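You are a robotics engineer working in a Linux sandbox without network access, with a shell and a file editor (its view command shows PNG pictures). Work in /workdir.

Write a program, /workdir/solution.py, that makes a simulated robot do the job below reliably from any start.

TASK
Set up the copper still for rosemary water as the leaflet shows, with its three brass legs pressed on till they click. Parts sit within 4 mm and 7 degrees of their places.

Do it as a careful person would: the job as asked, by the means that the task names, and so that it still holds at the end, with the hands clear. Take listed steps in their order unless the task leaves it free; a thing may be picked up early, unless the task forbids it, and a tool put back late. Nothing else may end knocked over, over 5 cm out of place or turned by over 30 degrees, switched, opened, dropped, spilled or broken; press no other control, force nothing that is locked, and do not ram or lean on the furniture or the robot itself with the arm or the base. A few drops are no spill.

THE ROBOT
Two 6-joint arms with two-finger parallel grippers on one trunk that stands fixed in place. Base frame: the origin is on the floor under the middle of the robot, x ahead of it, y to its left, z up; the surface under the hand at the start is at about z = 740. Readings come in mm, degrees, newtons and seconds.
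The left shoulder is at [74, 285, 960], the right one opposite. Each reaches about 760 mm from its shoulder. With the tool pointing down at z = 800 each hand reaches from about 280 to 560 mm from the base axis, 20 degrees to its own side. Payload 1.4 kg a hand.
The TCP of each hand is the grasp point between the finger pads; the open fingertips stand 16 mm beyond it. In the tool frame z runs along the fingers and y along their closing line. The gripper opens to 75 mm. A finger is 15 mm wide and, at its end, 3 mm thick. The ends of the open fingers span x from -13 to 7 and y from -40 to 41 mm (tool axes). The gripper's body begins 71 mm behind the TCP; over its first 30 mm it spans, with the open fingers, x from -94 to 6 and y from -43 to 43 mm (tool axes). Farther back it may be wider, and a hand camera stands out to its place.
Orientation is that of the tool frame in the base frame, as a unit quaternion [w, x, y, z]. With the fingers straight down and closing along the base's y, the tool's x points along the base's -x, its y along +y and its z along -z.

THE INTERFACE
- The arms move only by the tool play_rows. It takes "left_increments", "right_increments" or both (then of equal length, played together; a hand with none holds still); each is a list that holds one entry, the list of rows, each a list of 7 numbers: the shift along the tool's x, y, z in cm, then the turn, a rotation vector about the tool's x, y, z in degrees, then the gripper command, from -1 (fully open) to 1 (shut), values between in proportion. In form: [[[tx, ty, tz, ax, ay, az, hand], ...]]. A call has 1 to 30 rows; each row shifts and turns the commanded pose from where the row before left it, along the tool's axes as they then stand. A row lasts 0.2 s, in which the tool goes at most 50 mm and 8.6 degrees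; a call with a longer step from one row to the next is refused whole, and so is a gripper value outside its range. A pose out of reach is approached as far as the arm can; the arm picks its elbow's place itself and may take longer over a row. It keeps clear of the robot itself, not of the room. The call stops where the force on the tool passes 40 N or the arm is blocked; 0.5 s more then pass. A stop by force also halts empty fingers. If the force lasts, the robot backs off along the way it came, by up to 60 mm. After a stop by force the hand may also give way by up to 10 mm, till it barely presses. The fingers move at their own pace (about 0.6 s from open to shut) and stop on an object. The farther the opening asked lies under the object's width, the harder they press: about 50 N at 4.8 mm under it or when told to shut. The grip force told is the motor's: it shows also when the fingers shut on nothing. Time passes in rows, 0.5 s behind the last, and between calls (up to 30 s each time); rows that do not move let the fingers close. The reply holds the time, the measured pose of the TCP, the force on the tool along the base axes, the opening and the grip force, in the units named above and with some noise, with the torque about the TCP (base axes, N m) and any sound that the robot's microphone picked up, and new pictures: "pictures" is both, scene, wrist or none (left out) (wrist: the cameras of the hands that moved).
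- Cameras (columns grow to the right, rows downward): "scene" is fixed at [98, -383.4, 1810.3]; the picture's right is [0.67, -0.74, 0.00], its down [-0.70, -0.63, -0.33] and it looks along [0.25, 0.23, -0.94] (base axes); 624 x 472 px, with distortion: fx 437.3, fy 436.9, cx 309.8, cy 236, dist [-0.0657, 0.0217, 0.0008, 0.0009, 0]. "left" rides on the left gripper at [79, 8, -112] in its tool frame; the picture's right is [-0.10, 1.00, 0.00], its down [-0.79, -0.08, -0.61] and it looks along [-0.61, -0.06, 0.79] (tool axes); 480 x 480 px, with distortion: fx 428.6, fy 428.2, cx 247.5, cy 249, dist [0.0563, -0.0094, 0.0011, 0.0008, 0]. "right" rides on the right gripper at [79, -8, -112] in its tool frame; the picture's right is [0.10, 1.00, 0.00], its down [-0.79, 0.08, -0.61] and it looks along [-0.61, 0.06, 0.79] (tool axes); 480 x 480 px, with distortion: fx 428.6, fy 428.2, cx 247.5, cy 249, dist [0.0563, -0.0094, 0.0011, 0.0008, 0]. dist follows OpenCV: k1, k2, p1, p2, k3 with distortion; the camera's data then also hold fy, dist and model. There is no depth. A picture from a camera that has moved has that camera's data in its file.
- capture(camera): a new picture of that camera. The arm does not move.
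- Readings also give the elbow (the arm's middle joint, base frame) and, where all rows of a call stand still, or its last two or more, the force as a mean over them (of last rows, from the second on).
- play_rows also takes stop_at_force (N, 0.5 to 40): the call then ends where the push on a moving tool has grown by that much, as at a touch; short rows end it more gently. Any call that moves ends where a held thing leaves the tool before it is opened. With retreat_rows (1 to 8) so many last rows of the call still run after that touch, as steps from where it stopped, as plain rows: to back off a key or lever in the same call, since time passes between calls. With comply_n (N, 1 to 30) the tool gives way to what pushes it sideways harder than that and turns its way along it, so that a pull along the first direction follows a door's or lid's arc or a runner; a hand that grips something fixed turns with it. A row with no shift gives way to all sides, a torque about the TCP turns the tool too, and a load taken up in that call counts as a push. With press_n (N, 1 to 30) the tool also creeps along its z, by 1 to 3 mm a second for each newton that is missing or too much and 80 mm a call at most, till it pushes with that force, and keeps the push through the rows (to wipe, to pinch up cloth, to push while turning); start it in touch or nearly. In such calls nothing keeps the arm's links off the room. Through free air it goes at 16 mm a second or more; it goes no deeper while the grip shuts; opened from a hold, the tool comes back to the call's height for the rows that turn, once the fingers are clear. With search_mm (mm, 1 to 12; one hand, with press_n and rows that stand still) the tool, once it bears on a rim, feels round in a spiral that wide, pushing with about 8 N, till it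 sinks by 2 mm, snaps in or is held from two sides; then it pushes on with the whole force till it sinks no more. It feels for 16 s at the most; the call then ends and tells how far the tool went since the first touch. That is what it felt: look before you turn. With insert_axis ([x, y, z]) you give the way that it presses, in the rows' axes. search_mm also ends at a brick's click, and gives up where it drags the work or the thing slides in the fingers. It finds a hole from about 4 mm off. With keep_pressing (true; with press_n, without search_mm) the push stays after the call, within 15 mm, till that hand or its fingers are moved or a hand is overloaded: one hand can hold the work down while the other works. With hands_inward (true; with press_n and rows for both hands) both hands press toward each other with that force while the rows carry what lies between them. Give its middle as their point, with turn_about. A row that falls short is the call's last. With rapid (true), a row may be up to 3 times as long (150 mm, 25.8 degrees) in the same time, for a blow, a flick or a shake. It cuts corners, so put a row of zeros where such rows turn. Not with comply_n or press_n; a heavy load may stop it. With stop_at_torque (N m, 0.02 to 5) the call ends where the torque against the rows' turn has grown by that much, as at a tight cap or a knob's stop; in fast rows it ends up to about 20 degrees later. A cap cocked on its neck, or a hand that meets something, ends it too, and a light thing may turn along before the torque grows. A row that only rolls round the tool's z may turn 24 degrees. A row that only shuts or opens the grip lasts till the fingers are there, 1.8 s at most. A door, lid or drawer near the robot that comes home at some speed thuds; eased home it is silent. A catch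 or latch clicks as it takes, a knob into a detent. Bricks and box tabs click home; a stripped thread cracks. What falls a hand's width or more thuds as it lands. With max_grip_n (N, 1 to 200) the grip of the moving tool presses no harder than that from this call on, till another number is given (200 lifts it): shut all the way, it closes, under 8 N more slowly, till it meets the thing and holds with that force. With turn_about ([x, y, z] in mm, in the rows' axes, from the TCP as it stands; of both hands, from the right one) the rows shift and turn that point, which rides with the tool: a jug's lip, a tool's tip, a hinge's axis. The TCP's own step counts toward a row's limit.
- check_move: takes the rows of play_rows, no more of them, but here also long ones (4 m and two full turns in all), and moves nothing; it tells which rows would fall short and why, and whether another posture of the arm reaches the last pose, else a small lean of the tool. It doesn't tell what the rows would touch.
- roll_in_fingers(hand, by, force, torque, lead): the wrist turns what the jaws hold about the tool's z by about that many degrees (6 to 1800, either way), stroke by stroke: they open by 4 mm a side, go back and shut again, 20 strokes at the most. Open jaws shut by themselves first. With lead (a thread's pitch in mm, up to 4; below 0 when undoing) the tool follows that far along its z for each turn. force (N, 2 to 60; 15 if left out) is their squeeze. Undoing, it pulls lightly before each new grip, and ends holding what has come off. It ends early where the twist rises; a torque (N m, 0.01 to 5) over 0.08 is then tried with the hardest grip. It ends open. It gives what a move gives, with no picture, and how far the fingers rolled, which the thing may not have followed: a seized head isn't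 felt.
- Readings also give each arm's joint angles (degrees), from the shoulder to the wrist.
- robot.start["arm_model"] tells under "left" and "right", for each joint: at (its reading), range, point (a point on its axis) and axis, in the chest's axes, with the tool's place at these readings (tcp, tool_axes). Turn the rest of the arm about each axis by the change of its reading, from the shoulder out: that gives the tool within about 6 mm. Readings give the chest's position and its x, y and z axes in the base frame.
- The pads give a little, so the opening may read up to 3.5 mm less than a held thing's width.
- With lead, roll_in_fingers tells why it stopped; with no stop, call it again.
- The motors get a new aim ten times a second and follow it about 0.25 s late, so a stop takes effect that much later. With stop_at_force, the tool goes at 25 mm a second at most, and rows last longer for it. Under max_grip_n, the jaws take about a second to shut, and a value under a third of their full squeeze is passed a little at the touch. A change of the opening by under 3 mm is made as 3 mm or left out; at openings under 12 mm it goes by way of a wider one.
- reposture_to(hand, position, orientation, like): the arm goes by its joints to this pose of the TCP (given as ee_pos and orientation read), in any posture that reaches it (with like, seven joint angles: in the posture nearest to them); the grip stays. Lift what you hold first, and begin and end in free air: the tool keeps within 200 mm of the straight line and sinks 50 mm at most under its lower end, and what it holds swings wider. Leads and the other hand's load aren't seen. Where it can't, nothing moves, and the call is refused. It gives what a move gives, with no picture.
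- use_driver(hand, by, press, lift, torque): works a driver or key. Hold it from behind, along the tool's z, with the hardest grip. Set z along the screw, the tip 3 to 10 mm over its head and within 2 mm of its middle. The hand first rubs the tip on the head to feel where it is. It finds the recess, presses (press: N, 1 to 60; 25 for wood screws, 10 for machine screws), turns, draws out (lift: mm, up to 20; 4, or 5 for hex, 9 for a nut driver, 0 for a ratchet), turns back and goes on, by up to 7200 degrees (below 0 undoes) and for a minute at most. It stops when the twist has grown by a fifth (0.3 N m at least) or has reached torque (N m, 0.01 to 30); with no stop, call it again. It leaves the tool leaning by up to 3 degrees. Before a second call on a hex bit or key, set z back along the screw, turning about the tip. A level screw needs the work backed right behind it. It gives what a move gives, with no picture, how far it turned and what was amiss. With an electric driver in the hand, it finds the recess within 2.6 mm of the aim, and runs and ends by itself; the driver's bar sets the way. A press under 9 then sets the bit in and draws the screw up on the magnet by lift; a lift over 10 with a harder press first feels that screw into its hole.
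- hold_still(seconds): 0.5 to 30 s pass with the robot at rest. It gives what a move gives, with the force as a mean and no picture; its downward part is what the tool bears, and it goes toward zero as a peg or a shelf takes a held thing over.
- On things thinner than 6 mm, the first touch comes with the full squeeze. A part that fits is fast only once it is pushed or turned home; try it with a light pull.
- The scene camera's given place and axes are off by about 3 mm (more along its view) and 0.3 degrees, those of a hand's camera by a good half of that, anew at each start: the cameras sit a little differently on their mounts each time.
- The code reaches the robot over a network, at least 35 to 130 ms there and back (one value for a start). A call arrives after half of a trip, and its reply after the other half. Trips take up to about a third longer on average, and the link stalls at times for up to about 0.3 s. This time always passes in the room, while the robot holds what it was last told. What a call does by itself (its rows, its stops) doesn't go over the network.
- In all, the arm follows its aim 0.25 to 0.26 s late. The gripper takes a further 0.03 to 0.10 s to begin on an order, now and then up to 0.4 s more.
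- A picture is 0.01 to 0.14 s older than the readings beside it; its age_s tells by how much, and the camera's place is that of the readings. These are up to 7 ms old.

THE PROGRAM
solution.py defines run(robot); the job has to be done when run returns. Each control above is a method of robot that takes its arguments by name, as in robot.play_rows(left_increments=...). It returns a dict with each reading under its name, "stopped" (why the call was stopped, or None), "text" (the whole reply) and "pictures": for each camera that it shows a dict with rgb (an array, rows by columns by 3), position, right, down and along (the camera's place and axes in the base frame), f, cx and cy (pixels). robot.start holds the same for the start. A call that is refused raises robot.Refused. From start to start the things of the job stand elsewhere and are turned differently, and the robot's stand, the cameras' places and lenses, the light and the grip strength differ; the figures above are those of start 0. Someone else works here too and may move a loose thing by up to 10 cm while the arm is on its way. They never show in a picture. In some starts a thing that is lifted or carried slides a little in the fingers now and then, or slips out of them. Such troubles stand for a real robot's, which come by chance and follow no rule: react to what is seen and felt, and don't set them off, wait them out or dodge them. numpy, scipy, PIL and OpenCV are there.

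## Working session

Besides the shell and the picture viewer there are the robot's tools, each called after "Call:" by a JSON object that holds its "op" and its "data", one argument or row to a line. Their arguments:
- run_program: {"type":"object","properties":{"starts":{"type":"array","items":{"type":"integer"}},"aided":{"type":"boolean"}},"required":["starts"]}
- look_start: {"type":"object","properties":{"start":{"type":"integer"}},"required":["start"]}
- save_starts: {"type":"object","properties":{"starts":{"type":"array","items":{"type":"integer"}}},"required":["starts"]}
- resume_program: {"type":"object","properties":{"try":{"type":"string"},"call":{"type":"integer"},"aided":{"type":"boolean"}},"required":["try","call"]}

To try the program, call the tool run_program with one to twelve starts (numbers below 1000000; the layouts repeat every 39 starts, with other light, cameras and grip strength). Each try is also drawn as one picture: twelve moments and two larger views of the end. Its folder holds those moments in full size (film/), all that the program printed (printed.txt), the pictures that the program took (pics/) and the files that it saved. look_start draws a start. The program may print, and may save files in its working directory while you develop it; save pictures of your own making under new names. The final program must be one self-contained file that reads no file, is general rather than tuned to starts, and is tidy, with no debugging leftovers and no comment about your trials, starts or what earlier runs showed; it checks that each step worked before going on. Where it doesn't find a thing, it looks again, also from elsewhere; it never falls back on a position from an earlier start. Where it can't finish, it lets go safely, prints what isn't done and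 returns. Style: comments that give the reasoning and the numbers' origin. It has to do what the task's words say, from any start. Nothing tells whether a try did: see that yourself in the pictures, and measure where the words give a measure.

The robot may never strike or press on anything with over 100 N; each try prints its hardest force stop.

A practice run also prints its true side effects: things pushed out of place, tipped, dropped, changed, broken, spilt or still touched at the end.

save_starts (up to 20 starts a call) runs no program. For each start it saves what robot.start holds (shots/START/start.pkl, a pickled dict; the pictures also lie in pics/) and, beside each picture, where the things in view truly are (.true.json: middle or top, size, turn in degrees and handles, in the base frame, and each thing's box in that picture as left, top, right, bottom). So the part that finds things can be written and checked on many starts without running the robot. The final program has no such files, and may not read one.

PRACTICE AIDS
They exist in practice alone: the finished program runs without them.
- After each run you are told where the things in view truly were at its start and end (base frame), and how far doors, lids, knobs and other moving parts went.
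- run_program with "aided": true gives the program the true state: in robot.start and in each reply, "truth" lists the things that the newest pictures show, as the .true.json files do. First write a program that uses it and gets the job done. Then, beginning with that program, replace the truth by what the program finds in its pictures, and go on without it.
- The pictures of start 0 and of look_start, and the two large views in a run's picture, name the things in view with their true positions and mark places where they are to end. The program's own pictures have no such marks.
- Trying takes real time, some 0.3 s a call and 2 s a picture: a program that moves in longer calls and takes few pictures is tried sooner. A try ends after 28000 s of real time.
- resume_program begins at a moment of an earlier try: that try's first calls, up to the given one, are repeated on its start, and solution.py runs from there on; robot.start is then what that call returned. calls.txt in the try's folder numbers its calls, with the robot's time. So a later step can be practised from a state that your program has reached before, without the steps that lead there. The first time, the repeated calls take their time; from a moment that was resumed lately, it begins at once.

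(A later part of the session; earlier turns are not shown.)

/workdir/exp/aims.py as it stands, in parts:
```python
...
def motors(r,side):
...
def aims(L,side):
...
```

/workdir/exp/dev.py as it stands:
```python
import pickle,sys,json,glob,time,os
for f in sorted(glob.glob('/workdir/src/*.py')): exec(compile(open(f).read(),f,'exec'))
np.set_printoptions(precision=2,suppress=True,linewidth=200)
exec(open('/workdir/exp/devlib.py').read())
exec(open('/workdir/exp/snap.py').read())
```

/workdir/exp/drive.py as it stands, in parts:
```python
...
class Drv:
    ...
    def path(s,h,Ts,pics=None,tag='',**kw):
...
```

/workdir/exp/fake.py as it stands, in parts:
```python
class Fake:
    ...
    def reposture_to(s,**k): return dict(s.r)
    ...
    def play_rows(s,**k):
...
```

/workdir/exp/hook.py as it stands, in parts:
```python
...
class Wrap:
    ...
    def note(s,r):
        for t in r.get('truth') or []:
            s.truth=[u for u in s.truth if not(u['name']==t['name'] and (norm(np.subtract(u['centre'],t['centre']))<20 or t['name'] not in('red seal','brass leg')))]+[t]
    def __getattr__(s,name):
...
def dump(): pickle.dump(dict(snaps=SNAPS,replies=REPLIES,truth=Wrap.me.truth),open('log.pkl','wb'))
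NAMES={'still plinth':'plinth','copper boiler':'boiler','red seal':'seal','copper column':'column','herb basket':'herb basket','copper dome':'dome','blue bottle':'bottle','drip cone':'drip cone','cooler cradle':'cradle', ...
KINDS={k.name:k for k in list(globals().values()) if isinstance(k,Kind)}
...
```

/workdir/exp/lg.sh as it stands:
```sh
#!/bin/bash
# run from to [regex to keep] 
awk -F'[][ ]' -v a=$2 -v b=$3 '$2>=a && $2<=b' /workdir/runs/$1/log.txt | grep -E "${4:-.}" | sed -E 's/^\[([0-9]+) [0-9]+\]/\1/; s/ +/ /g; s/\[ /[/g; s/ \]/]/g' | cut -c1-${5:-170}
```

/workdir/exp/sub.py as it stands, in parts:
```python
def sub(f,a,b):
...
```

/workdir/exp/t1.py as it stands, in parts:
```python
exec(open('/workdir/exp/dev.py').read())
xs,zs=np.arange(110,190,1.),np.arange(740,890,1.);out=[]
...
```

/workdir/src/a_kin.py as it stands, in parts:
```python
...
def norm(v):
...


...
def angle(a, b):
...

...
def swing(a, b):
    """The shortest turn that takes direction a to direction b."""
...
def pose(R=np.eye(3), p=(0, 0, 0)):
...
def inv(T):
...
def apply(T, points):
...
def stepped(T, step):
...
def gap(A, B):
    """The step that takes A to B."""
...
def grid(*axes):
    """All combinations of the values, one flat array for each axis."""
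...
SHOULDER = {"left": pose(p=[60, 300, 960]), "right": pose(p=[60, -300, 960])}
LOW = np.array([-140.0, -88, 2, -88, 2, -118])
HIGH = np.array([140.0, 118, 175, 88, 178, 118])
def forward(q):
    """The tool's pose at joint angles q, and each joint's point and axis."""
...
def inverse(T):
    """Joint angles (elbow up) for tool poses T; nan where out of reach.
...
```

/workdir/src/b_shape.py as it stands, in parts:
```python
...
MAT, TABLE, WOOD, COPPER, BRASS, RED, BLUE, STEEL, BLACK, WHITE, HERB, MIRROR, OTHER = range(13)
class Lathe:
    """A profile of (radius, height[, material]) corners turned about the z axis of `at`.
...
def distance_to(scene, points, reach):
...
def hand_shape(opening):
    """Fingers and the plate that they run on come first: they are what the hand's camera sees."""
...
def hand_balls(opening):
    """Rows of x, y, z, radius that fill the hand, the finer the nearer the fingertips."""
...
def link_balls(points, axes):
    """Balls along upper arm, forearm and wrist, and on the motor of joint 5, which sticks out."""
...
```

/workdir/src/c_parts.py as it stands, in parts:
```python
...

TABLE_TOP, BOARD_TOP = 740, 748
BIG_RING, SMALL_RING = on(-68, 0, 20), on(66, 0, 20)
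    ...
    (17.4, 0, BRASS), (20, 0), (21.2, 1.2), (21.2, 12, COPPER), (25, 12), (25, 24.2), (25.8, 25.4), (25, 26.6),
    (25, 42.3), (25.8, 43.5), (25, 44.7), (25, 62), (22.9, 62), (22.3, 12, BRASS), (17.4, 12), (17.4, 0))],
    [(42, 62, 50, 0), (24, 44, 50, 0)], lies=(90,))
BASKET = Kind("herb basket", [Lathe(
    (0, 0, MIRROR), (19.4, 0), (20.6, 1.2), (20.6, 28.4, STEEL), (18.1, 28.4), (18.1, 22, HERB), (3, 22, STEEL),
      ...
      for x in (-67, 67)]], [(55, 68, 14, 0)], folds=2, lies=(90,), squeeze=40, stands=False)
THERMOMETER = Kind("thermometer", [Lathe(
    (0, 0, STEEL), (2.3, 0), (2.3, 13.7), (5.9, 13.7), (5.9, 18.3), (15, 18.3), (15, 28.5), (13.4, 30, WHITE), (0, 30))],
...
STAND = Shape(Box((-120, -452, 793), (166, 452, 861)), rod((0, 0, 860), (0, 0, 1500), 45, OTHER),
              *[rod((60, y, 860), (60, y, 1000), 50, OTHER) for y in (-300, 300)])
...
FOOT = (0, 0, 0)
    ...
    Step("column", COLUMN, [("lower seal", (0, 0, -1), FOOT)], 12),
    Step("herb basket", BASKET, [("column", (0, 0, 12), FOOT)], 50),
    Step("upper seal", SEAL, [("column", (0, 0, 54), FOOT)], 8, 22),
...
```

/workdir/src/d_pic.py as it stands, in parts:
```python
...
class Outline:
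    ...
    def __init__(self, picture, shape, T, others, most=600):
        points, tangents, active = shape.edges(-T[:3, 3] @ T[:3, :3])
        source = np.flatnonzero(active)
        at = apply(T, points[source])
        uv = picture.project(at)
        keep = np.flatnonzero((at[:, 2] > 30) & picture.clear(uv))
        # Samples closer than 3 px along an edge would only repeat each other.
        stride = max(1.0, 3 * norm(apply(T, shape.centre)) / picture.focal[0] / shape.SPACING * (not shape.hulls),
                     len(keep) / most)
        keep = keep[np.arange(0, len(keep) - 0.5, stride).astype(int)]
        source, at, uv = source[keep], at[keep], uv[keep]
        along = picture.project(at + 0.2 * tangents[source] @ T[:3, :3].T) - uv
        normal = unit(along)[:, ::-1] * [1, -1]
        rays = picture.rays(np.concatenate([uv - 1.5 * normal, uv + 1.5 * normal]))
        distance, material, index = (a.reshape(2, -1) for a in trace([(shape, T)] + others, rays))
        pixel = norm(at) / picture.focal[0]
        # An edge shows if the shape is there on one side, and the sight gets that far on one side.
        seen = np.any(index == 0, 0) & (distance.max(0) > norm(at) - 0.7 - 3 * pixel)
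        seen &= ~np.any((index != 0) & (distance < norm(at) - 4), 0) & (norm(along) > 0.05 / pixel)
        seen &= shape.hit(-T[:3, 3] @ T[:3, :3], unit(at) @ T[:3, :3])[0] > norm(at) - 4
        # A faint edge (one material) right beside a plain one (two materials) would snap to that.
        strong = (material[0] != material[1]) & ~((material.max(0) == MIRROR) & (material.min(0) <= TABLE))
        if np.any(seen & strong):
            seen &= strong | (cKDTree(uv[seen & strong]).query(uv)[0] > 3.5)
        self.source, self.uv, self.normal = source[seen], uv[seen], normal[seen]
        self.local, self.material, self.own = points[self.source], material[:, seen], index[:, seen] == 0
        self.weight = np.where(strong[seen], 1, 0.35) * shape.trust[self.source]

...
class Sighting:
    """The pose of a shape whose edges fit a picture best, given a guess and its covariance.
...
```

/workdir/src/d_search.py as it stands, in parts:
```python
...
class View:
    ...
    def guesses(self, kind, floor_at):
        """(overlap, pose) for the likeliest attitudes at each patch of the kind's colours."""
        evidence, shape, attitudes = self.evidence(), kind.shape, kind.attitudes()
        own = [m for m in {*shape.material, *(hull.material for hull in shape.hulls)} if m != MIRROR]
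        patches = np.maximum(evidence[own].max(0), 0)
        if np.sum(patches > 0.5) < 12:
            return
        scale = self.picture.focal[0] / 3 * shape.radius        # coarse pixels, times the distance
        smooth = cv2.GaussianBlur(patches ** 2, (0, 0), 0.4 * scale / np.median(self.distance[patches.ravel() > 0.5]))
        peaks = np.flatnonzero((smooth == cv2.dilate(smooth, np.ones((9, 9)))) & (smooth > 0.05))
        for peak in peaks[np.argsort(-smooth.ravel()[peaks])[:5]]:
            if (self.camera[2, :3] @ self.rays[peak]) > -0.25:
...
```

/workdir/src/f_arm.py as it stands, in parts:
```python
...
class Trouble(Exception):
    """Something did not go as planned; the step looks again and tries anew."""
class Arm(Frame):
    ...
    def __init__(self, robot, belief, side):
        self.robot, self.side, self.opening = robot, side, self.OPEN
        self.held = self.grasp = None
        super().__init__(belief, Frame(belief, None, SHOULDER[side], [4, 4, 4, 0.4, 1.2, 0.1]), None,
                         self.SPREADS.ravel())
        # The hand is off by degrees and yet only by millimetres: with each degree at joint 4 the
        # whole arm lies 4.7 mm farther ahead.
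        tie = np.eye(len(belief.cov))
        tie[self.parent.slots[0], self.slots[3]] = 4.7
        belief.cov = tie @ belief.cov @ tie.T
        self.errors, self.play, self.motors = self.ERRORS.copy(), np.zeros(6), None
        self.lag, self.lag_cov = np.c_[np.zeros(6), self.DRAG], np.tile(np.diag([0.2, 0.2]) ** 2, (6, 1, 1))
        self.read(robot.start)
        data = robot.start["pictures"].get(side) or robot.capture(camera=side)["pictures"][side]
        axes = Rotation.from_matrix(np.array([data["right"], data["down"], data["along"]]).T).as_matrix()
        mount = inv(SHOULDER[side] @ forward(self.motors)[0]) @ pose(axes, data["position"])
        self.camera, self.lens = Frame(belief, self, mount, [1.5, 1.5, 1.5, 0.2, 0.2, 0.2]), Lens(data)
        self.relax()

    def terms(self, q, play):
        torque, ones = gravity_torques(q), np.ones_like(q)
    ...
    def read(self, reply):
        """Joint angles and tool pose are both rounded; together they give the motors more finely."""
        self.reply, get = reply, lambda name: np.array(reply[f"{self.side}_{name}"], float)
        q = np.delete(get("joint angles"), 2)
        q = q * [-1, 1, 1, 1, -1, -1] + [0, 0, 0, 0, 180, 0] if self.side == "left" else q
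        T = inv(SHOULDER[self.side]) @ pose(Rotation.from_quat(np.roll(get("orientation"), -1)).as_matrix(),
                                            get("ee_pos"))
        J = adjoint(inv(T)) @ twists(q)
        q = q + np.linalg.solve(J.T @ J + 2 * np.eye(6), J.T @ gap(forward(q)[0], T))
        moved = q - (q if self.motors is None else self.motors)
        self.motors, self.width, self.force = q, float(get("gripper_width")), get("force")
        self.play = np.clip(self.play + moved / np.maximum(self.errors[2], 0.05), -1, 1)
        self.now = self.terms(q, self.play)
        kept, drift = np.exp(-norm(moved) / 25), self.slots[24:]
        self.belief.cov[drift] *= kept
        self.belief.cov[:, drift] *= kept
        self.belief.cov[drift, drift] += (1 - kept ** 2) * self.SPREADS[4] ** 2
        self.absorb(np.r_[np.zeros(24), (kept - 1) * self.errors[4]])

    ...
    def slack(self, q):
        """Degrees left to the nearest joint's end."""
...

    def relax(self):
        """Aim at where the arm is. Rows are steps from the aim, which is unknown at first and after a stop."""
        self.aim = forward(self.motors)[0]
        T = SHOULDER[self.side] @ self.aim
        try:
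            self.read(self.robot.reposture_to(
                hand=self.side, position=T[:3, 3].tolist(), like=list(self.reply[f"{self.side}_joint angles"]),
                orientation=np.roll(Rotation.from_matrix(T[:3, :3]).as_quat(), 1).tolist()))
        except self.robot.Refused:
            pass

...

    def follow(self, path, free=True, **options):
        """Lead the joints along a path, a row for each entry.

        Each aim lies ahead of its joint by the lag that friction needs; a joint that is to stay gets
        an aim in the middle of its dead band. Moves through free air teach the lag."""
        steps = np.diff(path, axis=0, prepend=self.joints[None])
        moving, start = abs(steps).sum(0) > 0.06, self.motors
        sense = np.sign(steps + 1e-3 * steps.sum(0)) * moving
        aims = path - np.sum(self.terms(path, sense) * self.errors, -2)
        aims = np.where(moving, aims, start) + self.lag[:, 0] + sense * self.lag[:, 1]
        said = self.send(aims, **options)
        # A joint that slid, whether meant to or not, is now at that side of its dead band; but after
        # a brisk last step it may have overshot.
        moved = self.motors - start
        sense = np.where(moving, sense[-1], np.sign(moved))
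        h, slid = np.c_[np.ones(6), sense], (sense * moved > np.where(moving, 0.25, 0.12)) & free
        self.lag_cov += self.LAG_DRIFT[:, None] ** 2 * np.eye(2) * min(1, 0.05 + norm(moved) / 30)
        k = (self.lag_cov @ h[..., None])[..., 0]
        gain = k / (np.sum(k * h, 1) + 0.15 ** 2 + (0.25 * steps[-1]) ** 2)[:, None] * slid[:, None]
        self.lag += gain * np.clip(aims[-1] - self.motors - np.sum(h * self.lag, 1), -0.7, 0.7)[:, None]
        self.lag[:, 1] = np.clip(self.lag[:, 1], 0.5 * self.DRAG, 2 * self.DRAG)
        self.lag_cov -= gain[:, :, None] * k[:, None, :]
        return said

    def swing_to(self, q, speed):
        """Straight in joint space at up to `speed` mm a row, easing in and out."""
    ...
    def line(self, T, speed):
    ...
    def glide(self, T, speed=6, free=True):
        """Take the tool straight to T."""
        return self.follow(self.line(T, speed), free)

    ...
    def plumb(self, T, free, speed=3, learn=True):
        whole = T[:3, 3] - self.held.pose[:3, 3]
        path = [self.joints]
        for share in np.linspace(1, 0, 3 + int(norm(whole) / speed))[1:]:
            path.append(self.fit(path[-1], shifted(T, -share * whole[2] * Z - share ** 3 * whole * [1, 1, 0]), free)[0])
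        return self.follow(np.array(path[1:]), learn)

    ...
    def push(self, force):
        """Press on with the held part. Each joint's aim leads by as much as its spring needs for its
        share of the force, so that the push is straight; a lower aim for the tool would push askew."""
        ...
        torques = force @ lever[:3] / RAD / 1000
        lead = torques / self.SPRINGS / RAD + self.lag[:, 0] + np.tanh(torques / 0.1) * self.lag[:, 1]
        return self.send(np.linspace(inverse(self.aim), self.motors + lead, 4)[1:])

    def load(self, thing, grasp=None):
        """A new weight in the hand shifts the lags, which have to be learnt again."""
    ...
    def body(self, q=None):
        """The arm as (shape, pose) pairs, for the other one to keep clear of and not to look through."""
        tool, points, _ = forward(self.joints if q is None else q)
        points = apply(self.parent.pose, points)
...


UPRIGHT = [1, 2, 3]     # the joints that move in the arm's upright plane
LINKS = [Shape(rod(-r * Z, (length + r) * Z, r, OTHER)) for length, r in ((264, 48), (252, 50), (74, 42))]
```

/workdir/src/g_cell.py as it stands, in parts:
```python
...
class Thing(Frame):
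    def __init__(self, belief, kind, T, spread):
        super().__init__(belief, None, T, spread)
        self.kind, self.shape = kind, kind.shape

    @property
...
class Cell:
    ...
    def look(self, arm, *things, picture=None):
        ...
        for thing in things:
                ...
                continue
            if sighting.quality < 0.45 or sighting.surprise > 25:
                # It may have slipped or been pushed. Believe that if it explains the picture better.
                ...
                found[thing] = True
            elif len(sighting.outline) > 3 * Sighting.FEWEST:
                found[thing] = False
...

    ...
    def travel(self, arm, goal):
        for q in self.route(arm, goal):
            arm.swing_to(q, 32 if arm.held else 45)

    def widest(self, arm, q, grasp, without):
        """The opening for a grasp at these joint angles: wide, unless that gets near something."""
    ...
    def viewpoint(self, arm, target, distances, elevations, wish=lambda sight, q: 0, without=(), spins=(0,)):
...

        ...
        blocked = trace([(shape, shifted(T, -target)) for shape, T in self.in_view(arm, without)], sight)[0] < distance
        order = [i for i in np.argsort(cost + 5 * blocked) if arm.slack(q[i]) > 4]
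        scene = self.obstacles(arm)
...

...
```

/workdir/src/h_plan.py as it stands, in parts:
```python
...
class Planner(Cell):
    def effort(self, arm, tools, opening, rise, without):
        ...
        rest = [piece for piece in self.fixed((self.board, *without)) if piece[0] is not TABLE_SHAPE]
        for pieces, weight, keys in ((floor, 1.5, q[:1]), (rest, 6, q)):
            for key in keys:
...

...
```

```bash
cd /workdir; exp/lg.sh 016_start12 130 480 'plan|reach|hover|down|seen|press|rele|TROU' 150 | head -60; cat > /tmp/t.py <<'E'
exec(open('/workdir/exp/aims.py').read().split("if __name__")[0])
L=pickle.load(open('/workdir/runs/016_start12/log.pkl','rb'))
def balls(side,q,opening=75):
    T,points,axes=forward(q);hand=hand_balls(opening);links,radii=link_balls(points,axes)
    return apply(SHOULDER[side],np.concatenate([apply(T,hand[:,:3]),links],-2)),np.r_[hand[:,3],radii],np.r_[hand[:,:3],np.zeros((10,3))]
def body(side,q):
    tool,points,_=forward(q);points=apply(SHOULDER[side],points)
    return [(hand_shape(75),SHOULDER[side]@tool)]+[(LINKS[j-1],pose(swing(Z,points[j+1]-points[j]),points[j])) for j in(1,2,3)]
for side,N in(('right',324),('right',462),('left',591)):
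  for n,Q,m,m2,r,a in aims(L,side):
    if n==N:
        o='left' if side=='right' else 'right'
        print(n,motors(r,o).round(0),r[o+'_ee_pos'])
        for q in list(Q[:7])+[m2]:
            c,rr,loc=balls(side,q,round(r[side+'_gripper_width']));d=distance_to(body(o,motors(r,o)),c,150)-rr;i=d.argmin();e=distance_to([(STAND,np.eye(4))],c,150)-rr;j=e.argmin()
            print('  other %.0f'%d[i],i-len(d),c[i].round(),' stand %.0f'%e[j],j-len(d),loc[j],c[j].round())
E
OMP_NUM_THREADS=1 python /tmp/t.py
```

```text
223 plan boiler 4.14 left 10 50 23 False [452.66 127.82 780.72]
232 reach [-0.27 -1.07 -2.59]
235 reach [-0.01 0.36 1.67]
258 hover boiler [-0.32 -0.17 -0.] -0.09 0.84 [1.27 13.35 0.67] [1, 2, 3]
265 hover boiler [-0.31 0.28 -0.] -0.42 0.62 [0.88 11.52 0.76] [1, 2, 3]
267 down -2 [2.39 -2.05 6.37] [3.14 6.37 1.08] [3.5 -2.8 5.4]
269 seen [0.83 0.23 0.36] [0.86 0.36 0.07]
272 released boiler [0.66 -0.46 0.32]
272 plan bottle 5.23 right 0 18 22 False [196.87 -276.5 773.4]
276 TROUBLE the bottle lies otherwise than it seemed
276 plan bottle 6.08 right -20 18 1 False [198.1 -276.38 772.41]
285 reach [-0.11 0.62 -0.04]
309 hover bottle [-1.1 -0.95 -0.] -1.38 1.9 [4.45 14.73 1.65] [1, 2, 3]
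318 hover bottle [0.18 -0.63 -0.] -0.08 0.31 [0.58 11.29 0.58] [1, 2, 3]
320 down -2 [0.49 0.71 1.33] [0.86 1.33 0.58] [-0.2 1.3 3.2]
322 seen [2.08 -0.12 0.92] [2.08 0.92 2.11]
325 released bottle [0.88 -1.54 1.94]
325 plan lower seal 4.49 left 20 8 22 False [335.98 132.06 753.97]
334 reach [3.08 -0.68 -1.91]
337 reach [-1.93 1.82 0.72]
340 reach [0.51 0.27 0.79]
363 hover lower seal [-0.6 0.73 -0.] -0.94 0.35 [2.27 16.88 0.87] [1, 2, 3]
365 down -2 [0.04 -0.51 4.62] [0.52 4.62 1.09] [-0.4 -0.6 2.4]
367 seen [0.62 -0.27 4.28] [0.68 4.28 2.]
377 hover lower seal [0.59 0.34 -0.] 0.15 0.71 [0.72 17.8 0.48] [1, 2, 3]
384 hover lower seal [-0.78 0.85 -0.] -1.16 0.08 [1.64 18.7 0.81] [1, 2, 3]
386 down -2 [0.41 -0.46 6.83] [0.62 6.83 0.77] [1. 0. 2.5]
388 seen [0.33 -0.27 6.88] [0.42 6.88 0.69]
398 hover lower seal [0.27 0.05 -0.] 0.15 0.27 [0.88 18.2 0.73] [1, 2, 3]
400 down -2 [0.34 -0.53 7.67] [1.34 7.67 1.16] [-1.2 1.1 3.6]
402 seen [0.3 -0.66 7.81] [1.46 7.81 1.57]
409 hover lower seal [0.15 -0.47 -0.] 0.44 0.32 [1.09 15.13 0.84] [1, 2, 3]
411 down -2 [-0.04 -1.11 7.25] [1.97 7.25 0.86] [0.4 0.8 1.8]
413 seen [0.36 -0.64 7.38] [1.36 7.38 1.29]
423 hover lower seal [-0.46 0.93 -0.] -0.99 0.37 [0.98 19.49 0.81] [1, 2, 3]
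425 down -2 [0.37 -0.91 7.] [1.05 7. 1.02] [1.2 -0.3 1.4]
427 seen [0.44 -1.1 6.87] [1.09 6.87 1.4]
430 TROUBLE the lower seal does not go in
446 hover lower seal [1.4 -0.63 -0.] 1.42 0.55 [0.96 11.41 1.42] [1, 2, 3]
448 down -2 [0.14 -0.34 0.7] [0.37 0.7 1.37] [0.4 0.4 3.1]
450 seen [0.35 -0.49 0.52] [0.6 0.52 1.58]
453 released lower seal [0.72 -0.2 0.48]
453 plan drip cone 4.37 right 10 32 0 False [240.11 -356.74 769.31]
463 reach [-7.96 26.96 4.82]
466 reach [-8.78 27.72 6.42]
469 reach [-8.71 27.8 6.42]
472 reach [-8.67 27.84 6.38]
475 TROUBLE the fingers shut to 10 mm on the drip cone
475 plan drip cone 4.98 right 30 32 5 False [257.4 -349.94 765.8]
477 TROUBLE the coil is not where it was
324 [-25.  56.  42.  76. 131.  96.] [500.5, 12.8, 907.1]
  other 1 -1 [436. -38. 977.]  stand 37 -10 [0. 0. 0.] [ 143. -242. 1064.]
  other -0 -1 [435. -37. 981.]  stand 37 -10 [0. 0. 0.] [ 143. -242. 1064.]
  other -2 -1 [435. -36. 984.]  stand 37 -10 [0. 0. 0.] [ 142. -242. 1065.]
  other -3 -1 [435. -35. 987.]  stand 37 -10 [0. 0. 0.] [ 142. -242. 1065.]
  other -5 -1 [435. -34. 991.]  stand 37 -10 [0. 0. 0.] [ 141. -242. 1065.]
  other -6 -1 [435. -33. 994.]  stand 37 -10 [0. 0. 0.] [ 141. -242. 1066.]
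  other -5 -1 [434. -32. 997.]  stand 37 -10 [0. 0. 0.] [ 140. -242. 1066.]
  other 5 -1 [437. -41. 968.]  stand 37 -10 [0. 0. 0.] [ 145. -242. 1062.]
462 [ 14. -17.  97.  64.  88.   1.] [327.9, 375.5, 1092.7]
  other 95 -8 [  80. -305. 1224.]  stand 20 -11 [  83.    7. -116.] [ 155. -357.  902.]
  other 95 -8 [  80. -305. 1224.]  stand 19 -11 [  83.    7. -116.] [ 154. -355.  901.]
  other 95 -8 [  80. -305. 1224.]  stand 19 -11 [  83.    7. -116.] [ 152. -353.  901.]
  other 95 -8 [  81. -305. 1224.]  stand 19 -11 [  83.    7. -116.] [ 151. -352.  901.]
  other 95 -8 [  81. -305. 1224.]  stand 18 -11 [  83.    7. -116.] [ 149. -350.  900.]
  other 95 -8 [  81. -305. 1224.]  stand 18 -11 [  83.    7. -116.] [ 148. -349.  900.]
  other 95 -8 [ 107. -315. 1222.]  stand -8 -12 [  83.   -7. -116.] [ 163. -379.  874.]
591 [ -41.   -8.  135.   53.   47. -111.] [292.5, -391.5, 901.7]
  other 10 -37 [ 216. -315.  956.]  stand -16 -12 [  83.   -7. -116.] [ 171. -197.  840.]
  other 10 -1 [ 185. -256. 1020.]  stand -16 -12 [  83.   -7. -116.] [ 171. -199.  837.]
  other 11 -1 [ 185. -259. 1016.]  stand -17 -12 [  83.   -7. -116.] [ 170. -201.  833.]
  other 10 -36 [ 233. -318.  945.]  stand -17 -12 [  83.   -7. -116.] [ 170. -203.  830.]
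  other 9 -36 [ 233. -320.  941.]  stand -17 -12 [  83.   -7. -116.] [ 170. -205.  826.]
  other 7 -36 [ 233. -323.  937.]  stand -17 -12 [  83.   -7. -116.] [ 170. -207.  823.]
  other 7 -36 [ 233. -325.  933.]  stand -17 -12 [  83.   -7. -116.] [ 170. -209.  819.]
  other -3 -1 [ 195. -266. 1021.]  stand -6 -12 [  83.   -7. -116.] [ 181. -212.  838.]
```

```bash
cd /workdir; cat > exp/truth.py <<'E'
exec(open('/workdir/exp/dev.py').read())
"truth.py RUN FROM TO name1 name2 : true and believed offset of name1 against name2"
NAMES={'still plinth':'plinth','copper boiler':'boiler','red seal':'seal','copper column':'column','herb basket':'herb basket','copper dome':'dome','blue bottle':'bottle','drip cone':'drip cone','cooler cradle':'cradle','copper cooler':'cooler','copper coil':'coil','arched pipe':'pipe','dial thermometer':'thermometer','brass leg':'leg','still kit board':'board'}
KINDS={k.name:k for k in list(globals().values()) if isinstance(k,Kind)}
L=pickle.load(open('/workdir/runs/'+sys.argv[1]+'/log.pkl','rb'));a,b=sys.argv[4:6];known={}
for s in L['snaps']:
    for t in s['truth'] or []: known.setdefault(NAMES.get(t['name']),[]);
    cur={}
    for t in s['truth'] or []: cur.setdefault(NAMES.get(t['name']),[]).append(t)
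    known.update(cur)
    if not int(sys.argv[2])<=s['n']<=int(sys.argv[3]): continue
    mid=lambda n,T: apply(T,KINDS[n].shape.centre*[0,0,1])
    pairs=[(mid(a,T),T,mid(b,U)) for n,T in s['things'] if n==a for m,U in s['things'] if m==b and U is not T]
    if not pairs or not known.get(a) or not known.get(b): continue
    p,T,q=min(pairs,key=lambda x:norm(x[0]-x[2]))
    ta=min(known[a],key=lambda t:norm(t['centre']-p));tb=min(known[b],key=lambda t:norm(t['centre']-q))
    d=np.subtract(ta['centre'],tb['centre'])
    print(s['n'],s['side'][0],'true',d.round(1),'tilt',ta.get('tilt',0),' err',(p-q-d).round(1),'tilt %.1f'%angle(T[:3,2],Z),'' if a in cur else '(old)',' '.join('%s%.2f'%(x['name'][:3],x['q']) for x in s['sights']))
E
OMP_NUM_THREADS=1 python exp/truth.py 016_start12 340 455 seal boiler; python - <<'E'
import pickle
L=pickle.load(open('/workdir/runs/016_start12/log.pkl','rb'))
print([s for s in L['snaps'] if s['n']>363][0]['truth'][:3])
E
```

```text
340 l true [-55. 157. -50.] tilt 0  err [0.2 0.9 1.6] tilt 0.1  sea0.63
343 l true [-52. 154. -20.] tilt 1  err [-0.3  1.9  2. ] tilt 0.5  sea0.67
347 l true [ 6.  1. 61.] tilt 0  err [-0.4  0.3  1.2] tilt 0.3  pli0.63 boi0.70 sea0.77
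350 r true [ 6.  1. 60.] tilt 0  err [-0.1  0.1  0.4] tilt 0.7  pli0.49 boi0.74 sea0.61
354 r true [ 6.  1. 60.] tilt 0  err [-0.3  0.4 -0.4] tilt 0.7  pli0.50 boi0.74 sea0.64
362 l true [ 2. -2. 49.] tilt 1  err [-0.4  0.8  0.8] tilt 1.0  pli0.59 boi0.72 sea0.77
363 r true [ 2. -2. 49.] tilt 1  err [-0.2  0.5  0.4] tilt 0.9  pli0.48 boi0.77 sea0.56
366 l true [ 1.  0. 37.] tilt 2  err [-0.  -0.3 -0.4] tilt 1.6  pli0.53 boi0.69 sea0.81
367 r true [ 1.  0. 37.] tilt 2  err [-0.1 -0.1 -0.2] tilt 2.0  pli0.49 boi0.72 sea0.62
369 l true [ 2.  0. 56.] tilt 2  err [-0.8  0.2  1.4] tilt 1.7  pli0.67 boi0.73 sea0.75
370 r true [ 2.  0. 57.] tilt 2  err [-0.7 -0.2 -0.3] tilt 1.5  pli0.49 boi0.73 sea0.61
376 l true [ 0. -1. 50.] tilt 0  err [-0.4  0.7  0.6] tilt 0.8  pli0.70 boi0.71 sea0.78
377 r true [ 0.  0. 50.] tilt 0  err [-0.4 -0.4  0.3] tilt 0.5  pli0.45 boi0.76 sea0.57
383 l true [ 2. -1. 51.] tilt 1  err [-0.7  0.3  0.7] tilt 1.0  pli0.65 boi0.76 sea0.79
384 r true [ 1. -1. 51.] tilt 1  err [ 0.3 -0.   0.2] tilt 0.8  pli0.46 boi0.75 sea0.57
387 l true [ 1.  0. 39.] tilt 1  err [-0.4 -0.5  0.2] tilt 0.7  pli0.61 boi0.73 sea0.80
388 r true [ 1.  0. 39.] tilt 1  err [-0.5 -0.2  0.4] tilt 0.7  pli0.46 boi0.72 sea0.61
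390 l true [ 1.  0. 59.] tilt 0  err [-0.2 -0.2  0.6] tilt 0.7  pli0.68 boi0.74 sea0.77
391 r true [ 1.  0. 59.] tilt 1  err [-0.2 -0.4  0.2] tilt 0.7  pli0.46 boi0.72 sea0.57
397 l true [ 0. -1. 51.] tilt 1  err [-0.2  0.4  0. ] tilt 1.0  pli0.67 boi0.71 sea0.78
398 r true [ 0. -1. 50.] tilt 1  err [-0.2  0.3  0.7] tilt 0.7  pli0.48 boi0.72 sea0.63
401 l true [ 0. -1. 40.] tilt 1  err [ 0.4 -0.2  0.6] tilt 1.4  pli0.65 boi0.74 sea0.75
402 r true [ 0. -1. 40.] tilt 1  err [ 0.4 -0.3  0.3] tilt 1.6  pli0.47 boi0.70 sea0.62
404 l true [ 0.  0. 57.] tilt 1  err [-0.3 -0.4  0.6] tilt 0.8  pli0.67 boi0.72 sea0.77
405 r true [ 0.  0. 57.] tilt 1  err [-0.4 -0.4  0.3] tilt 0.7  pli0.46 boi0.74 sea0.54
408 l true [-1.  0. 48.] tilt 1  err [0.1 0.2 0.1] tilt 1.0  pli0.68 boi0.72 sea0.77
409 r true [-1.  0. 47.] tilt 1  err [ 0.1 -0.1  0.6] tilt 0.8  pli0.45 boi0.76 sea0.54
412 l true [ 0. -1. 40.] tilt 1  err [-0.3 -0.2 -0.1] tilt 1.1  pli0.62 boi0.74 sea0.76
413 r true [ 0. -1. 40.] tilt 1  err [-0.4 -0.1 -0.1] tilt 1.3  pli0.45 pli0.46 boi0.73 sea0.63
415 l true [-1.  0. 57.] tilt 1  err [-0.4 -0.1  0.9] tilt 0.9  pli0.66 boi0.73 sea0.77
416 r true [-1.  0. 57.] tilt 1  err [-0.3 -0.3  0.5] tilt 0.9  pli0.46 boi0.75 sea0.58
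422 l true [-1.  0. 52.] tilt 1  err [ 0.3 -0.3  0.2] tilt 1.0  pli0.71 boi0.72 sea0.79
423 r true [-1.  0. 52.] tilt 1  err [ 0.3 -0.3 -0. ] tilt 0.8  pli0.44 pli0.47 boi0.75 sea0.59
426 l true [-1.  0. 39.] tilt 1  err [ 0.3 -0.5  0.5] tilt 1.2  pli0.65 boi0.73 sea0.77
427 r true [-1.  0. 39.] tilt 1  err [ 0.3 -0.5  0.4] tilt 1.4  pli0.45 pli0.47 boi0.71 sea0.66
429 l true [-1.  0. 60.] tilt 0  err [ 0.3 -0.3  0.4] tilt 0.8  pli0.69 boi0.73 sea0.78
430 r true [-1.  0. 60.] tilt 0  err [ 0.3 -0.4  0.2] tilt 0.5  pli0.44 pli0.45 boi0.70 sea0.62
434 l true [ 0. -2. 65.] tilt 1  err [-0.1 -0.1  0.8] tilt 0.9  pli0.69 boi0.73 sea0.75
437 r true [ 0. -2. 65.] tilt 1  err [ 0.  -0.1  0.9] tilt 2.0  pli0.48 boi0.72 sea0.65
440 r true [ 0. -2. 65.] tilt 1  err [-0.2  0.1  0.8] tilt 2.2  pli0.47 boi0.73 sea0.68
445 l true [ 0.  1. 44.] tilt 2  err [-0.5  0.1  0.3] tilt 1.4  pli0.59 boi0.72 sea0.76
446 r true [ 0.  1. 44.] tilt 2  err [-0.4 -0.2 -0.1] tilt 1.4  pli0.46 boi0.76 sea0.62
449 l true [ 1.  0. 33.] tilt 2  err [-0.3 -0.5 -0.2] tilt 1.7  pli0.55 boi0.69 sea0.81
450 r true [ 1.  0. 33.] tilt 2  err [-0.4 -0.4  0. ] tilt 1.6  pli0.49 boi0.69 sea0.67
453 l true [ 1.  0. 32.] tilt 0  err [-0.3 -0.4  0.3] tilt 0.5  pli0.61 boi0.70 sea0.76
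[{'name': 'still plinth', 'centre': [393.0, -90.0, 764.0], 'size': [270.0, 130.0, 32.0], 'yaw': -90.0, 'tilt': 0, 'foot_top_z': [748.0, 780.0]}, {'name': 'copper boiler', 'centre': [393.0, -22.0, 803.0], 'size': [96.0, 96.0, 70.0], 'yaw': -121.0, 'tilt': 0, 'foot_top_z': [768.0, 838.0]}, {'name': 'red seal', 'centre': [394.0, -22.0, 840.0], 'size': [58.0, 58.0, 11.0], 'yaw': -100.0, 'tilt': 2, 'foot_top_z': [833.0, 846.0]}]
```

```bash
cd /workdir; OMP_NUM_THREADS=1 python exp/aims.py 016_start12 left 340 402 | cut -c1-150
```

```text
341 2 moved [ 0.1  0.3 -0.6 -0.2  0.   0. ] lag [ 0.14 -0.34  0.92 -0.31  0.32  1.27] last [0. 0. 0.] 6.5
342 9 moved [-0.3 -5.7 -2.2  8.2 -0.1 -0.1] lag [-0.11 -1.81  0.7   0.09 -0.02  0.94] last [-0.6 -0.3  0.9] 6.5
344 22 moved [-14.7   5.5 -36.8  32.4  -6.2   2.3] lag [-0.69 -0.3   1.03 -0.03 -0.72  1.  ] last [ 0.1 -0.4  0.3] 6.5
345 10 moved [  1.2  13.3 -14.2  -1.7   8.3   4.7] lag [-0.36 -0.09  1.12 -0.21  0.63  1.05] last [ 0.5 -0.5 -0. ] 6.5
346 7 moved [ 0.1  0.8  1.3 -1.   0.   0.1] lag [-0.46 -0.18  2.49 -1.06 -0.01  0.77] last [ 0.1  0.3 -0.4] 6.5
355 3 moved [ 0.  -0.   0.3  0.5 -0.   0.1] lag [-0.41 -1.99  2.4  -0.84  0.05  0.72] last [-0.   0.1 -0.1] 6.5
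356 3 moved [-1.5  0.2 -0.   0.3  0.  -3.5] lag [-0.77 -1.13  1.73 -0.62 -0.01  0.05] last [ 0. -0.  0.] 6.5
357 4 moved [ 1.1 -0.1  0.2  0.1  0.1  2.2] lag [-0.32 -1.12  1.55 -0.64 -0.07  0.85] last [ 0. -0.  0.] 6.5
358 3 moved [-0.   0.  -0.2  0.2  0.  -3.2] lag [-0.41 -1.21  1.71 -0.71 -0.02  0.27] last [0. 0. 0.] 6.5
359 4 moved [-0.  -0.   0.  -0.1 -0.   2.2] lag [-0.4  -1.2   1.72 -0.63  0.01  1.06] last [ 0. -0.  0.] 6.5
360 2 moved [-0.   0.1 -0.  -0.4  0.   0.1] lag [-0.41 -0.85  1.92 -0.93 -0.01  0.64] last [ 1.6 -0.9  0.8] 6.5
361 6 moved [ 0.1  0.2  2.3 -3.2  0.1  0.2] lag [-0.52 -0.11  2.42 -1.3  -0.05  0.55] last [ 0.2  0.3 -0.5] 6.5
364 3 moved [ 0.1 -0.7 -0.8  2.   0.1 -0. ] lag [-0.5  -2.18  1.37 -0.39 -0.1   0.69] last [-0.2 -0.4  0.6] 6.5
365 10 moved [-0.1  1.   3.2 -4.8  0.1 -0.1] lag [-0.37  0.1   2.75 -1.87 -0.07  0.77] last [ 0.2  0.3 -0.5] 6.5
368 6 moved [ 0.1 -1.6 -2.6  3.9  0.   0. ] lag [-0.49 -2.13  1.12  0.18 -0.02  0.65] last [-0.2 -0.5  0.7] 6.5
371 2 moved [ 0.1 -0.1 -0.9  1.4 -0.   0. ] lag [-0.51 -1.89  1.51 -0.68  0.06  0.67] last [-1.9 -0.1  0.2] 6.5
372 3 moved [-1.6  0.2 -0.2  0.1  0.   1.3] lag [-0.74 -1.49  2.02 -0.94 -0.02  1.05] last [0. 0. 0.] 6.5
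373 4 moved [ 1.1 -0.1  0.1 -0.1  0.   2.4] lag [-0.26 -1.59  1.94 -0.74 -0.01  1.13] last [0. 0. 0.] 6.5
374 2 moved [-0.   0.1  0.1 -0.2  0.1 -0.1] lag [-0.44 -0.45  1.82 -0.64 -0.09  0.78] last [ 0.1  0.7 -0.8] 6.5
375 7 moved [-0.1  0.5  1.6 -2.3 -0.  -0. ] lag [-0.38 -0.15  2.45 -1.37  0.02  0.75] last [ 0.2  0.3 -0.5] 6.5
378 3 moved [-0.  -0.3 -1.3  2.2 -0.1 -0. ] lag [-0.44 -2.24  1.13 -0.17  0.13  0.72] last [-0.2 -0.4  0.6] 6.5
379 3 moved [-0.   0.1 -0.  -0.   0.1 -1.4] lag [-0.44 -1.72  1.87 -0.62 -0.09  0.27] last [-0.  0. -0.] 6.5
380 4 moved [ 0.1 -0.   0.   0.   0.   2.3] lag [-0.51 -1.62  1.81 -0.66 -0.01  0.97] last [-0. -0.  0.] 6.5
381 2 moved [ 0.  -0.2 -0.6  0.2 -0.1 -0. ] lag [-0.46 -2.02  1.36 -0.18  0.11  0.69] last [-1.4 -0.3  1. ] 6.5
382 7 moved [-0.1  0.5  1.7 -2.4 -0.  -0.1] lag [-0.36 -0.2   2.64 -1.47  0.02  0.74] last [ 0.2  0.3 -0.5] 6.5
385 3 moved [-0.  -0.2 -1.9  2.9 -0.   0. ] lag [-0.4  -2.29  1.49 -0.49  0.03  0.65] last [-0.2 -0.3  0.5] 6.5
386 11 moved [-0.   0.8  3.8 -5.4  0.  -0.1] lag [-0.42 -0.05  2.65 -1.53 -0.02  0.75] last [ 0.2  0.3 -0.5] 6.5
389 5 moved [ 0.1 -1.1 -3.3  4.6 -0.   0.1] lag [-0.5  -2.03  1.2  -0.02  0.04  0.6 ] last [-0.2 -0.6  0.8] 6.5
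392 2 moved [ 0.1  0.1 -0.3  0.6  0.2 -0. ] lag [-0.58 -0.39  1.76 -0.72 -0.17  0.71] last [ 0.   0.9 -0.7] 6.5
393 3 moved [-0.1 -0.1 -0.3  0.4 -0.2 -3.6] lag [-0.39 -1.52  2.1  -1.09 -0.08  0.26] last [ 0.  0. -0.] 6.5
394 4 moved [ 0.1 -0.  -0.  -0.   0.1  2.3] lag [-0.55 -1.61  2.15 -1.02 -0.19  0.99] last [-0.  0. -0.] 6.5
395 2 moved [-0.   0.1  0.2 -0.8  0.1  0. ] lag [-0.49 -0.5   2.31 -0.8  -0.18  0.66] last [ 0.1  0.9 -0.9] 6.5
396 8 moved [-0.1  0.3  2.1 -2.2 -0.1 -0.1] lag [-0.41 -0.15  2.7  -1.53  0.03  0.78] last [ 0.1  0.3 -0.5] 6.5
399 3 moved [-0.  -0.2 -1.8  2.5 -0.1  0.1] lag [-0.47 -2.22  1.6  -0.56 -0.01  0.6 ] last [-0.1 -0.4  0.5] 6.5
400 10 moved [-0.1  0.6  3.8 -5.5 -0.  -0.1] lag [-0.36  0.27  2.45 -1.37 -0.08  0.74] last [ 0.2  0.3 -0.5] 6.5
```

```bash
cd /workdir; cat > /tmp/t.py <<'E'
exec(open('/workdir/exp/aims.py').read().split("if __name__")[0])
import matplotlib;matplotlib.use('Agg');import matplotlib.pyplot as plt
fig,ax=plt.subplots(4,2,figsize=(16,11))
for k,(run,side,top) in enumerate((('016_start12','left',580),('016_start15','right',1330))):
  L=pickle.load(open('/workdir/runs/%s/log.pkl'%run,'rb'));D=[]
  for n,Q,m,m2,r,a in aims(L,side):
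    if len(Q)>2 and n<top: D.append((n,*(Q[-1]-m2),*(np.sign(Q[-1]-Q[-2])*(abs(m2-m)>1)*(abs(Q[-1]-Q[-2])<0.8))))
  D=np.array(D)
  for j in range(4):
    for s,c in((1,'r'),(-1,'b')):
        w=D[:,7+j]==s;ax[j,k].plot(D[w,0],D[w,1+j],c+'.')
    ax[j,k].grid();ax[j,k].set_ylim(-3.5,3.5)
plt.tight_layout();plt.savefig('v/o.png',dpi=70)
E
OMP_NUM_THREADS=1 python /tmp/t.py
```

```text
Traceback (most recent call last):
  File "/tmp/t.py", line 2, in <module>
    import matplotlib;matplotlib.use('Agg');import matplotlib.pyplot as plt
    ^^^^^^^^^^^^^^^^^
ModuleNotFoundError: No module named 'matplotlib'
```

View /workdir/v/o.png

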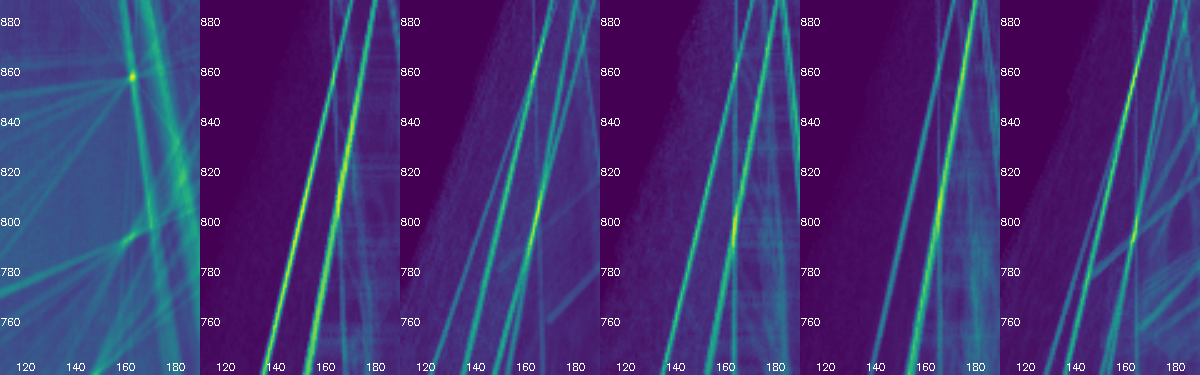

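```bash
cd /workdir; cat > /tmp/t.py <<'E'
exec(open('/workdir/exp/aims.py').read().split("if __name__")[0])
im=np.full((800,1200,3),255,np.uint8)
for k,(run,side,top) in enumerate((('016_start12','left',580),('016_start15','right',1330))):
  L=pickle.load(open('/workdir/runs/%s/log.pkl'%run,'rb'));D=[]
  for n,Q,m,m2,r,a in aims(L,side):
    if len(Q)>2 and n<top: D.append((n,*(Q[-1]-m2),*(np.sign(Q[-1]-Q[-2])*(abs(m2-m)>1)*(abs(Q[-1]-Q[-2])<0.8))))
  D=np.array(D)
  for j in range(4):
    for v in range(-3,4): cv2.line(im,(k*600,j*200+100-v*28),(k*600+590,j*200+100-v*28),(0,0,0) if v==0 else (210,210,210))
    for d in D:
        if d[7+j]: cv2.circle(im,(int(k*600+d[0]/top*590),int(j*200+100-np.clip(d[1+j],-3.5,3.5)*28)),2,(0,0,255) if d[7+j]>0 else (255,0,0),-1)
cv2.imwrite('v/o.png',im)
E
OMP_NUM_THREADS=1 python /tmp/t.py
```

```text
(no output)
```

View /workdir/v/o.png

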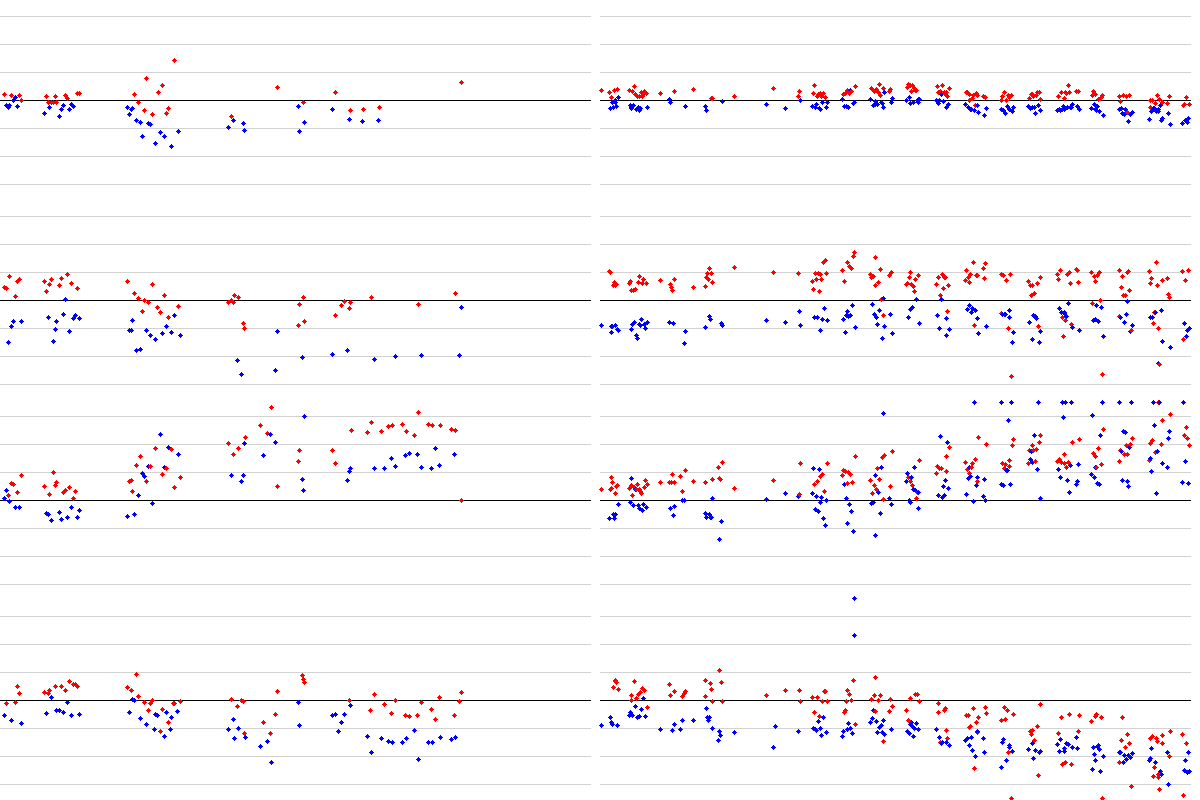

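```bash
cd /workdir; cat exp/sub.py; cat > /tmp/e.py <<'E'
exec(open('/workdir/exp/sub.py').read())
between('f_arm','    def relax(self):','    def follow(self','''    def restate(self, motors):
        """Tell the robot its aim outright. Rows are only steps from the aim, which is unknown at first
        and after a stop, and creeps away from the sum of the rows over long moves."""
        self.aim = forward(motors)[0]
        T = SHOULDER[self.side] @ self.aim
        with contextlib.suppress(self.robot.Refused):
            self.read(self.robot.reposture_to(
                hand=self.side, position=T[:3, 3].tolist(), like=list(self.reply[f"{self.side}_joint angles"]),
                orientation=np.roll(Rotation.from_matrix(T[:3, :3]).as_quat(), 1).tolist()))

    def send(self, aims, **options):
        """Play a row for each aim of the motors (more, where a step would be too long)."""
        steps = []
        for T in forward(np.clip(aims, LOW + 0.3, HIGH - 0.3))[0]:
            whole = gap(self.aim, T)
            parts = int(max(norm(whole[:3]) / 48, norm(whole[3:]) / 8.3)) + 1
            between = stepped(self.aim, whole * np.linspace(0, 1, parts + 1)[:, None])
            steps.extend(gap(between[:-1], between[1:]))
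            self.aim = T
        rows = np.c_[np.array(steps) * [0.1, 0.1, 0.1, 1, 1, 1], np.full(len(steps), 1 - 2 * self.opening / self.OPEN)]
        for first in range(0, len(rows), 30):
            self.read(self.robot.play_rows(**{f"{self.side}_increments": [rows[first:first + 30].tolist()]}, **options))
            if why := self.reply["stopped"] or "out of reach" in self.reply["text"] and "out of reach":
                self.restate(self.motors)
                raise Trouble(f"the {self.side} arm stopped: {why}")

''')
sub('f_arm','        self.relax()\n\n    def terms','        self.restate(self.motors)\n\n    def terms')
sub('f_arm','''        self.held = self.grasp = None
''','''        self.held, self.grasp, self.clicks = None, None, 0
''')
sub('f_arm','''        self.play = np.clip(self.play + moved''','''        self.clicks += "click" in reply["text"]
        self.play = np.clip(self.play + moved''')
sub('f_arm','said = self.send(aims, **options)','self.send(aims, **options)')
sub('f_arm','''k[:, None, :]
        return said
''','''k[:, None, :]
''')
sub('f_arm','return self.follow(self.line(T, speed), free)','self.follow(self.line(T, speed), free)')
sub('f_arm','return self.follow(np.array(path[1:]), learn)','self.follow(np.array(path[1:]), learn)')
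sub('f_arm','return self.send(np.linspace(inverse(self.aim), self.motors + lead, 4)[1:])','self.send(np.linspace(inverse(self.aim), self.motors + lead, 4)[1:])')
between('f_arm','        tool, points, _ = forward(self.joints if q is None else q)','UPRIGHT = ','''        tool, points, axes = forward(self.joints if q is None else q)
        ways = [*np.diff(points[1:5], axis=0), -axes[4]]
        return [(hand_shape(round(self.width)), self.parent.pose @ tool)] + [
            (link, self.parent.pose @ pose(swing(Z, way), point)) for link, way, point in zip(LINKS, ways, points[1:])]


''')
sub('f_arm','for length, r in ((264, 48), (252, 50), (74, 42))]','for length, r in ((264, 48), (252, 50), (74, 42), (58, 38))]')
sub('g_cell','''            arm.swing_to(q, 32 if arm.held else 45)
''','''            arm.swing_to(q, 32 if arm.held else 45)
        arm.restate(inverse(arm.aim))
''')
sub('g_cell','if arm.slack(q[i]) > 4]','if arm.slack(q[i]) > 5 and q[i, 2] > 28]')
sub('g_cell','''        self.kind, self.shape = kind, kind.shape
''','''        self.kind, self.shape, self.fast = kind, kind.shape, False
''')
sub('g_cell','if sighting.quality < 0.45 or sighting.surprise > 25:','if (sighting.quality < 0.45 or sighting.surprise > 25) and not thing.fast:')
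sub('g_cell','elif len(sighting.outline) > 3 * Sighting.FEWEST:','elif len(sighting.outline) > 3 * Sighting.FEWEST and not thing.fast:')
sub('h_plan','''        for pieces, weight, keys in ((floor, 1.5, q[:1]), (rest, 6, q)):''','''        # The robot keeps clear of its own stand by its readings, not by where the arm truly is.
        stand, read = [(STAND, arm.parent.pose @ inv(SHOULDER[arm.side]))], q - arm.joints + arm.motors
        for pieces, weight, keys in ((floor, 1.5, q[:1]), (rest, 6, q), (stand, 2, read[:1])):''')
sub('c_parts','''    (25, 42.3), (25.8, 43.5), (25, 44.7), (25, 62), (22.9, 62), (22.3, 12, BRASS), (17.4, 12), (17.4, 0))],''','''    (25, 42.3), (25.8, 43.5), (25, 44.7), (25, 62), (22.9, 62), (22.3, 12, BRASS), (17.4, 12), (17.4, 0)),
    gloom(22, 14, 50)],''')
sub('c_parts','''TABLE_TOP, BOARD_TOP = 740, 748''','''def gloom(radius, low, high):
    """Fills a deep hollow, where nothing has its own colour or can be made out."""
    return Lathe((0, low, OTHER), (radius, low), (radius, high), (0, high), plain=True, trust=0)


TABLE_TOP, BOARD_TOP = 740, 748''')
sub('c_parts','("column", (0, 0, 12), FOOT)], 50)','("column", (0, 0, 15), FOOT)], 47)')
sub('d_search','if m != MIRROR]','if m < MIRROR]')
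sub('d_pic','        source = np.flatnonzero(active)\n','        source = np.flatnonzero(active & (shape.trust > 0))\n')
E
python /tmp/e.py; grep -n "relax" src/*.py
```

```text
def sub(f,a,b):
    f='/workdir/'+f;s=open(f).read();assert s.count(a)==1,(f,a,s.count(a));open(f,'w').write(s.replace(a,b))
def between(f,a,b,new):
    f='/workdir/'+f;s=open(f).read();assert s.count(a)==1,(f,a,s.count(a));i=s.index(a);j=s.index(b,i) if b else len(s);open(f,'w').write(s[:i]+new+s[j:])
src/f_arm.py:43:        self.relax()
src/f_arm.py:89:    def relax(self):
src/f_arm.py:115:                self.relax()Traceback (most recent call last):
  File "/tmp/e.py", line 2, in <module>
    between('f_arm','    def relax(self):','    def follow(self','''    def restate(self, motors):
    ~~~~~~~^^^^^^^^^^^^^^^^^^^^^^^^^^^^^^^^^^^^^^^^^^^^^^^^^^^^^^^^^^^^^^^^^^^^^^^^^^^^^^^^^^^^^^^
            """Tell the robot its aim outright. Rows are only steps from the aim, which is unknown at first
            ^^^^^^^^^^^^^^^^^^^^^^^^^^^^^^^^^^^^^^^^^^^^^^^^^^^^^^^^^^^^^^^^^^^^^^^^^^^^^^^^^^^^^^^^^^^^^^^
    ...<23 lines>...
    
    
    ''')
    ^^^^
  File "<string>", line 4, in between
FileNotFoundError: [Errno 2] No such file or directory: '/workdir/f_arm'
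```

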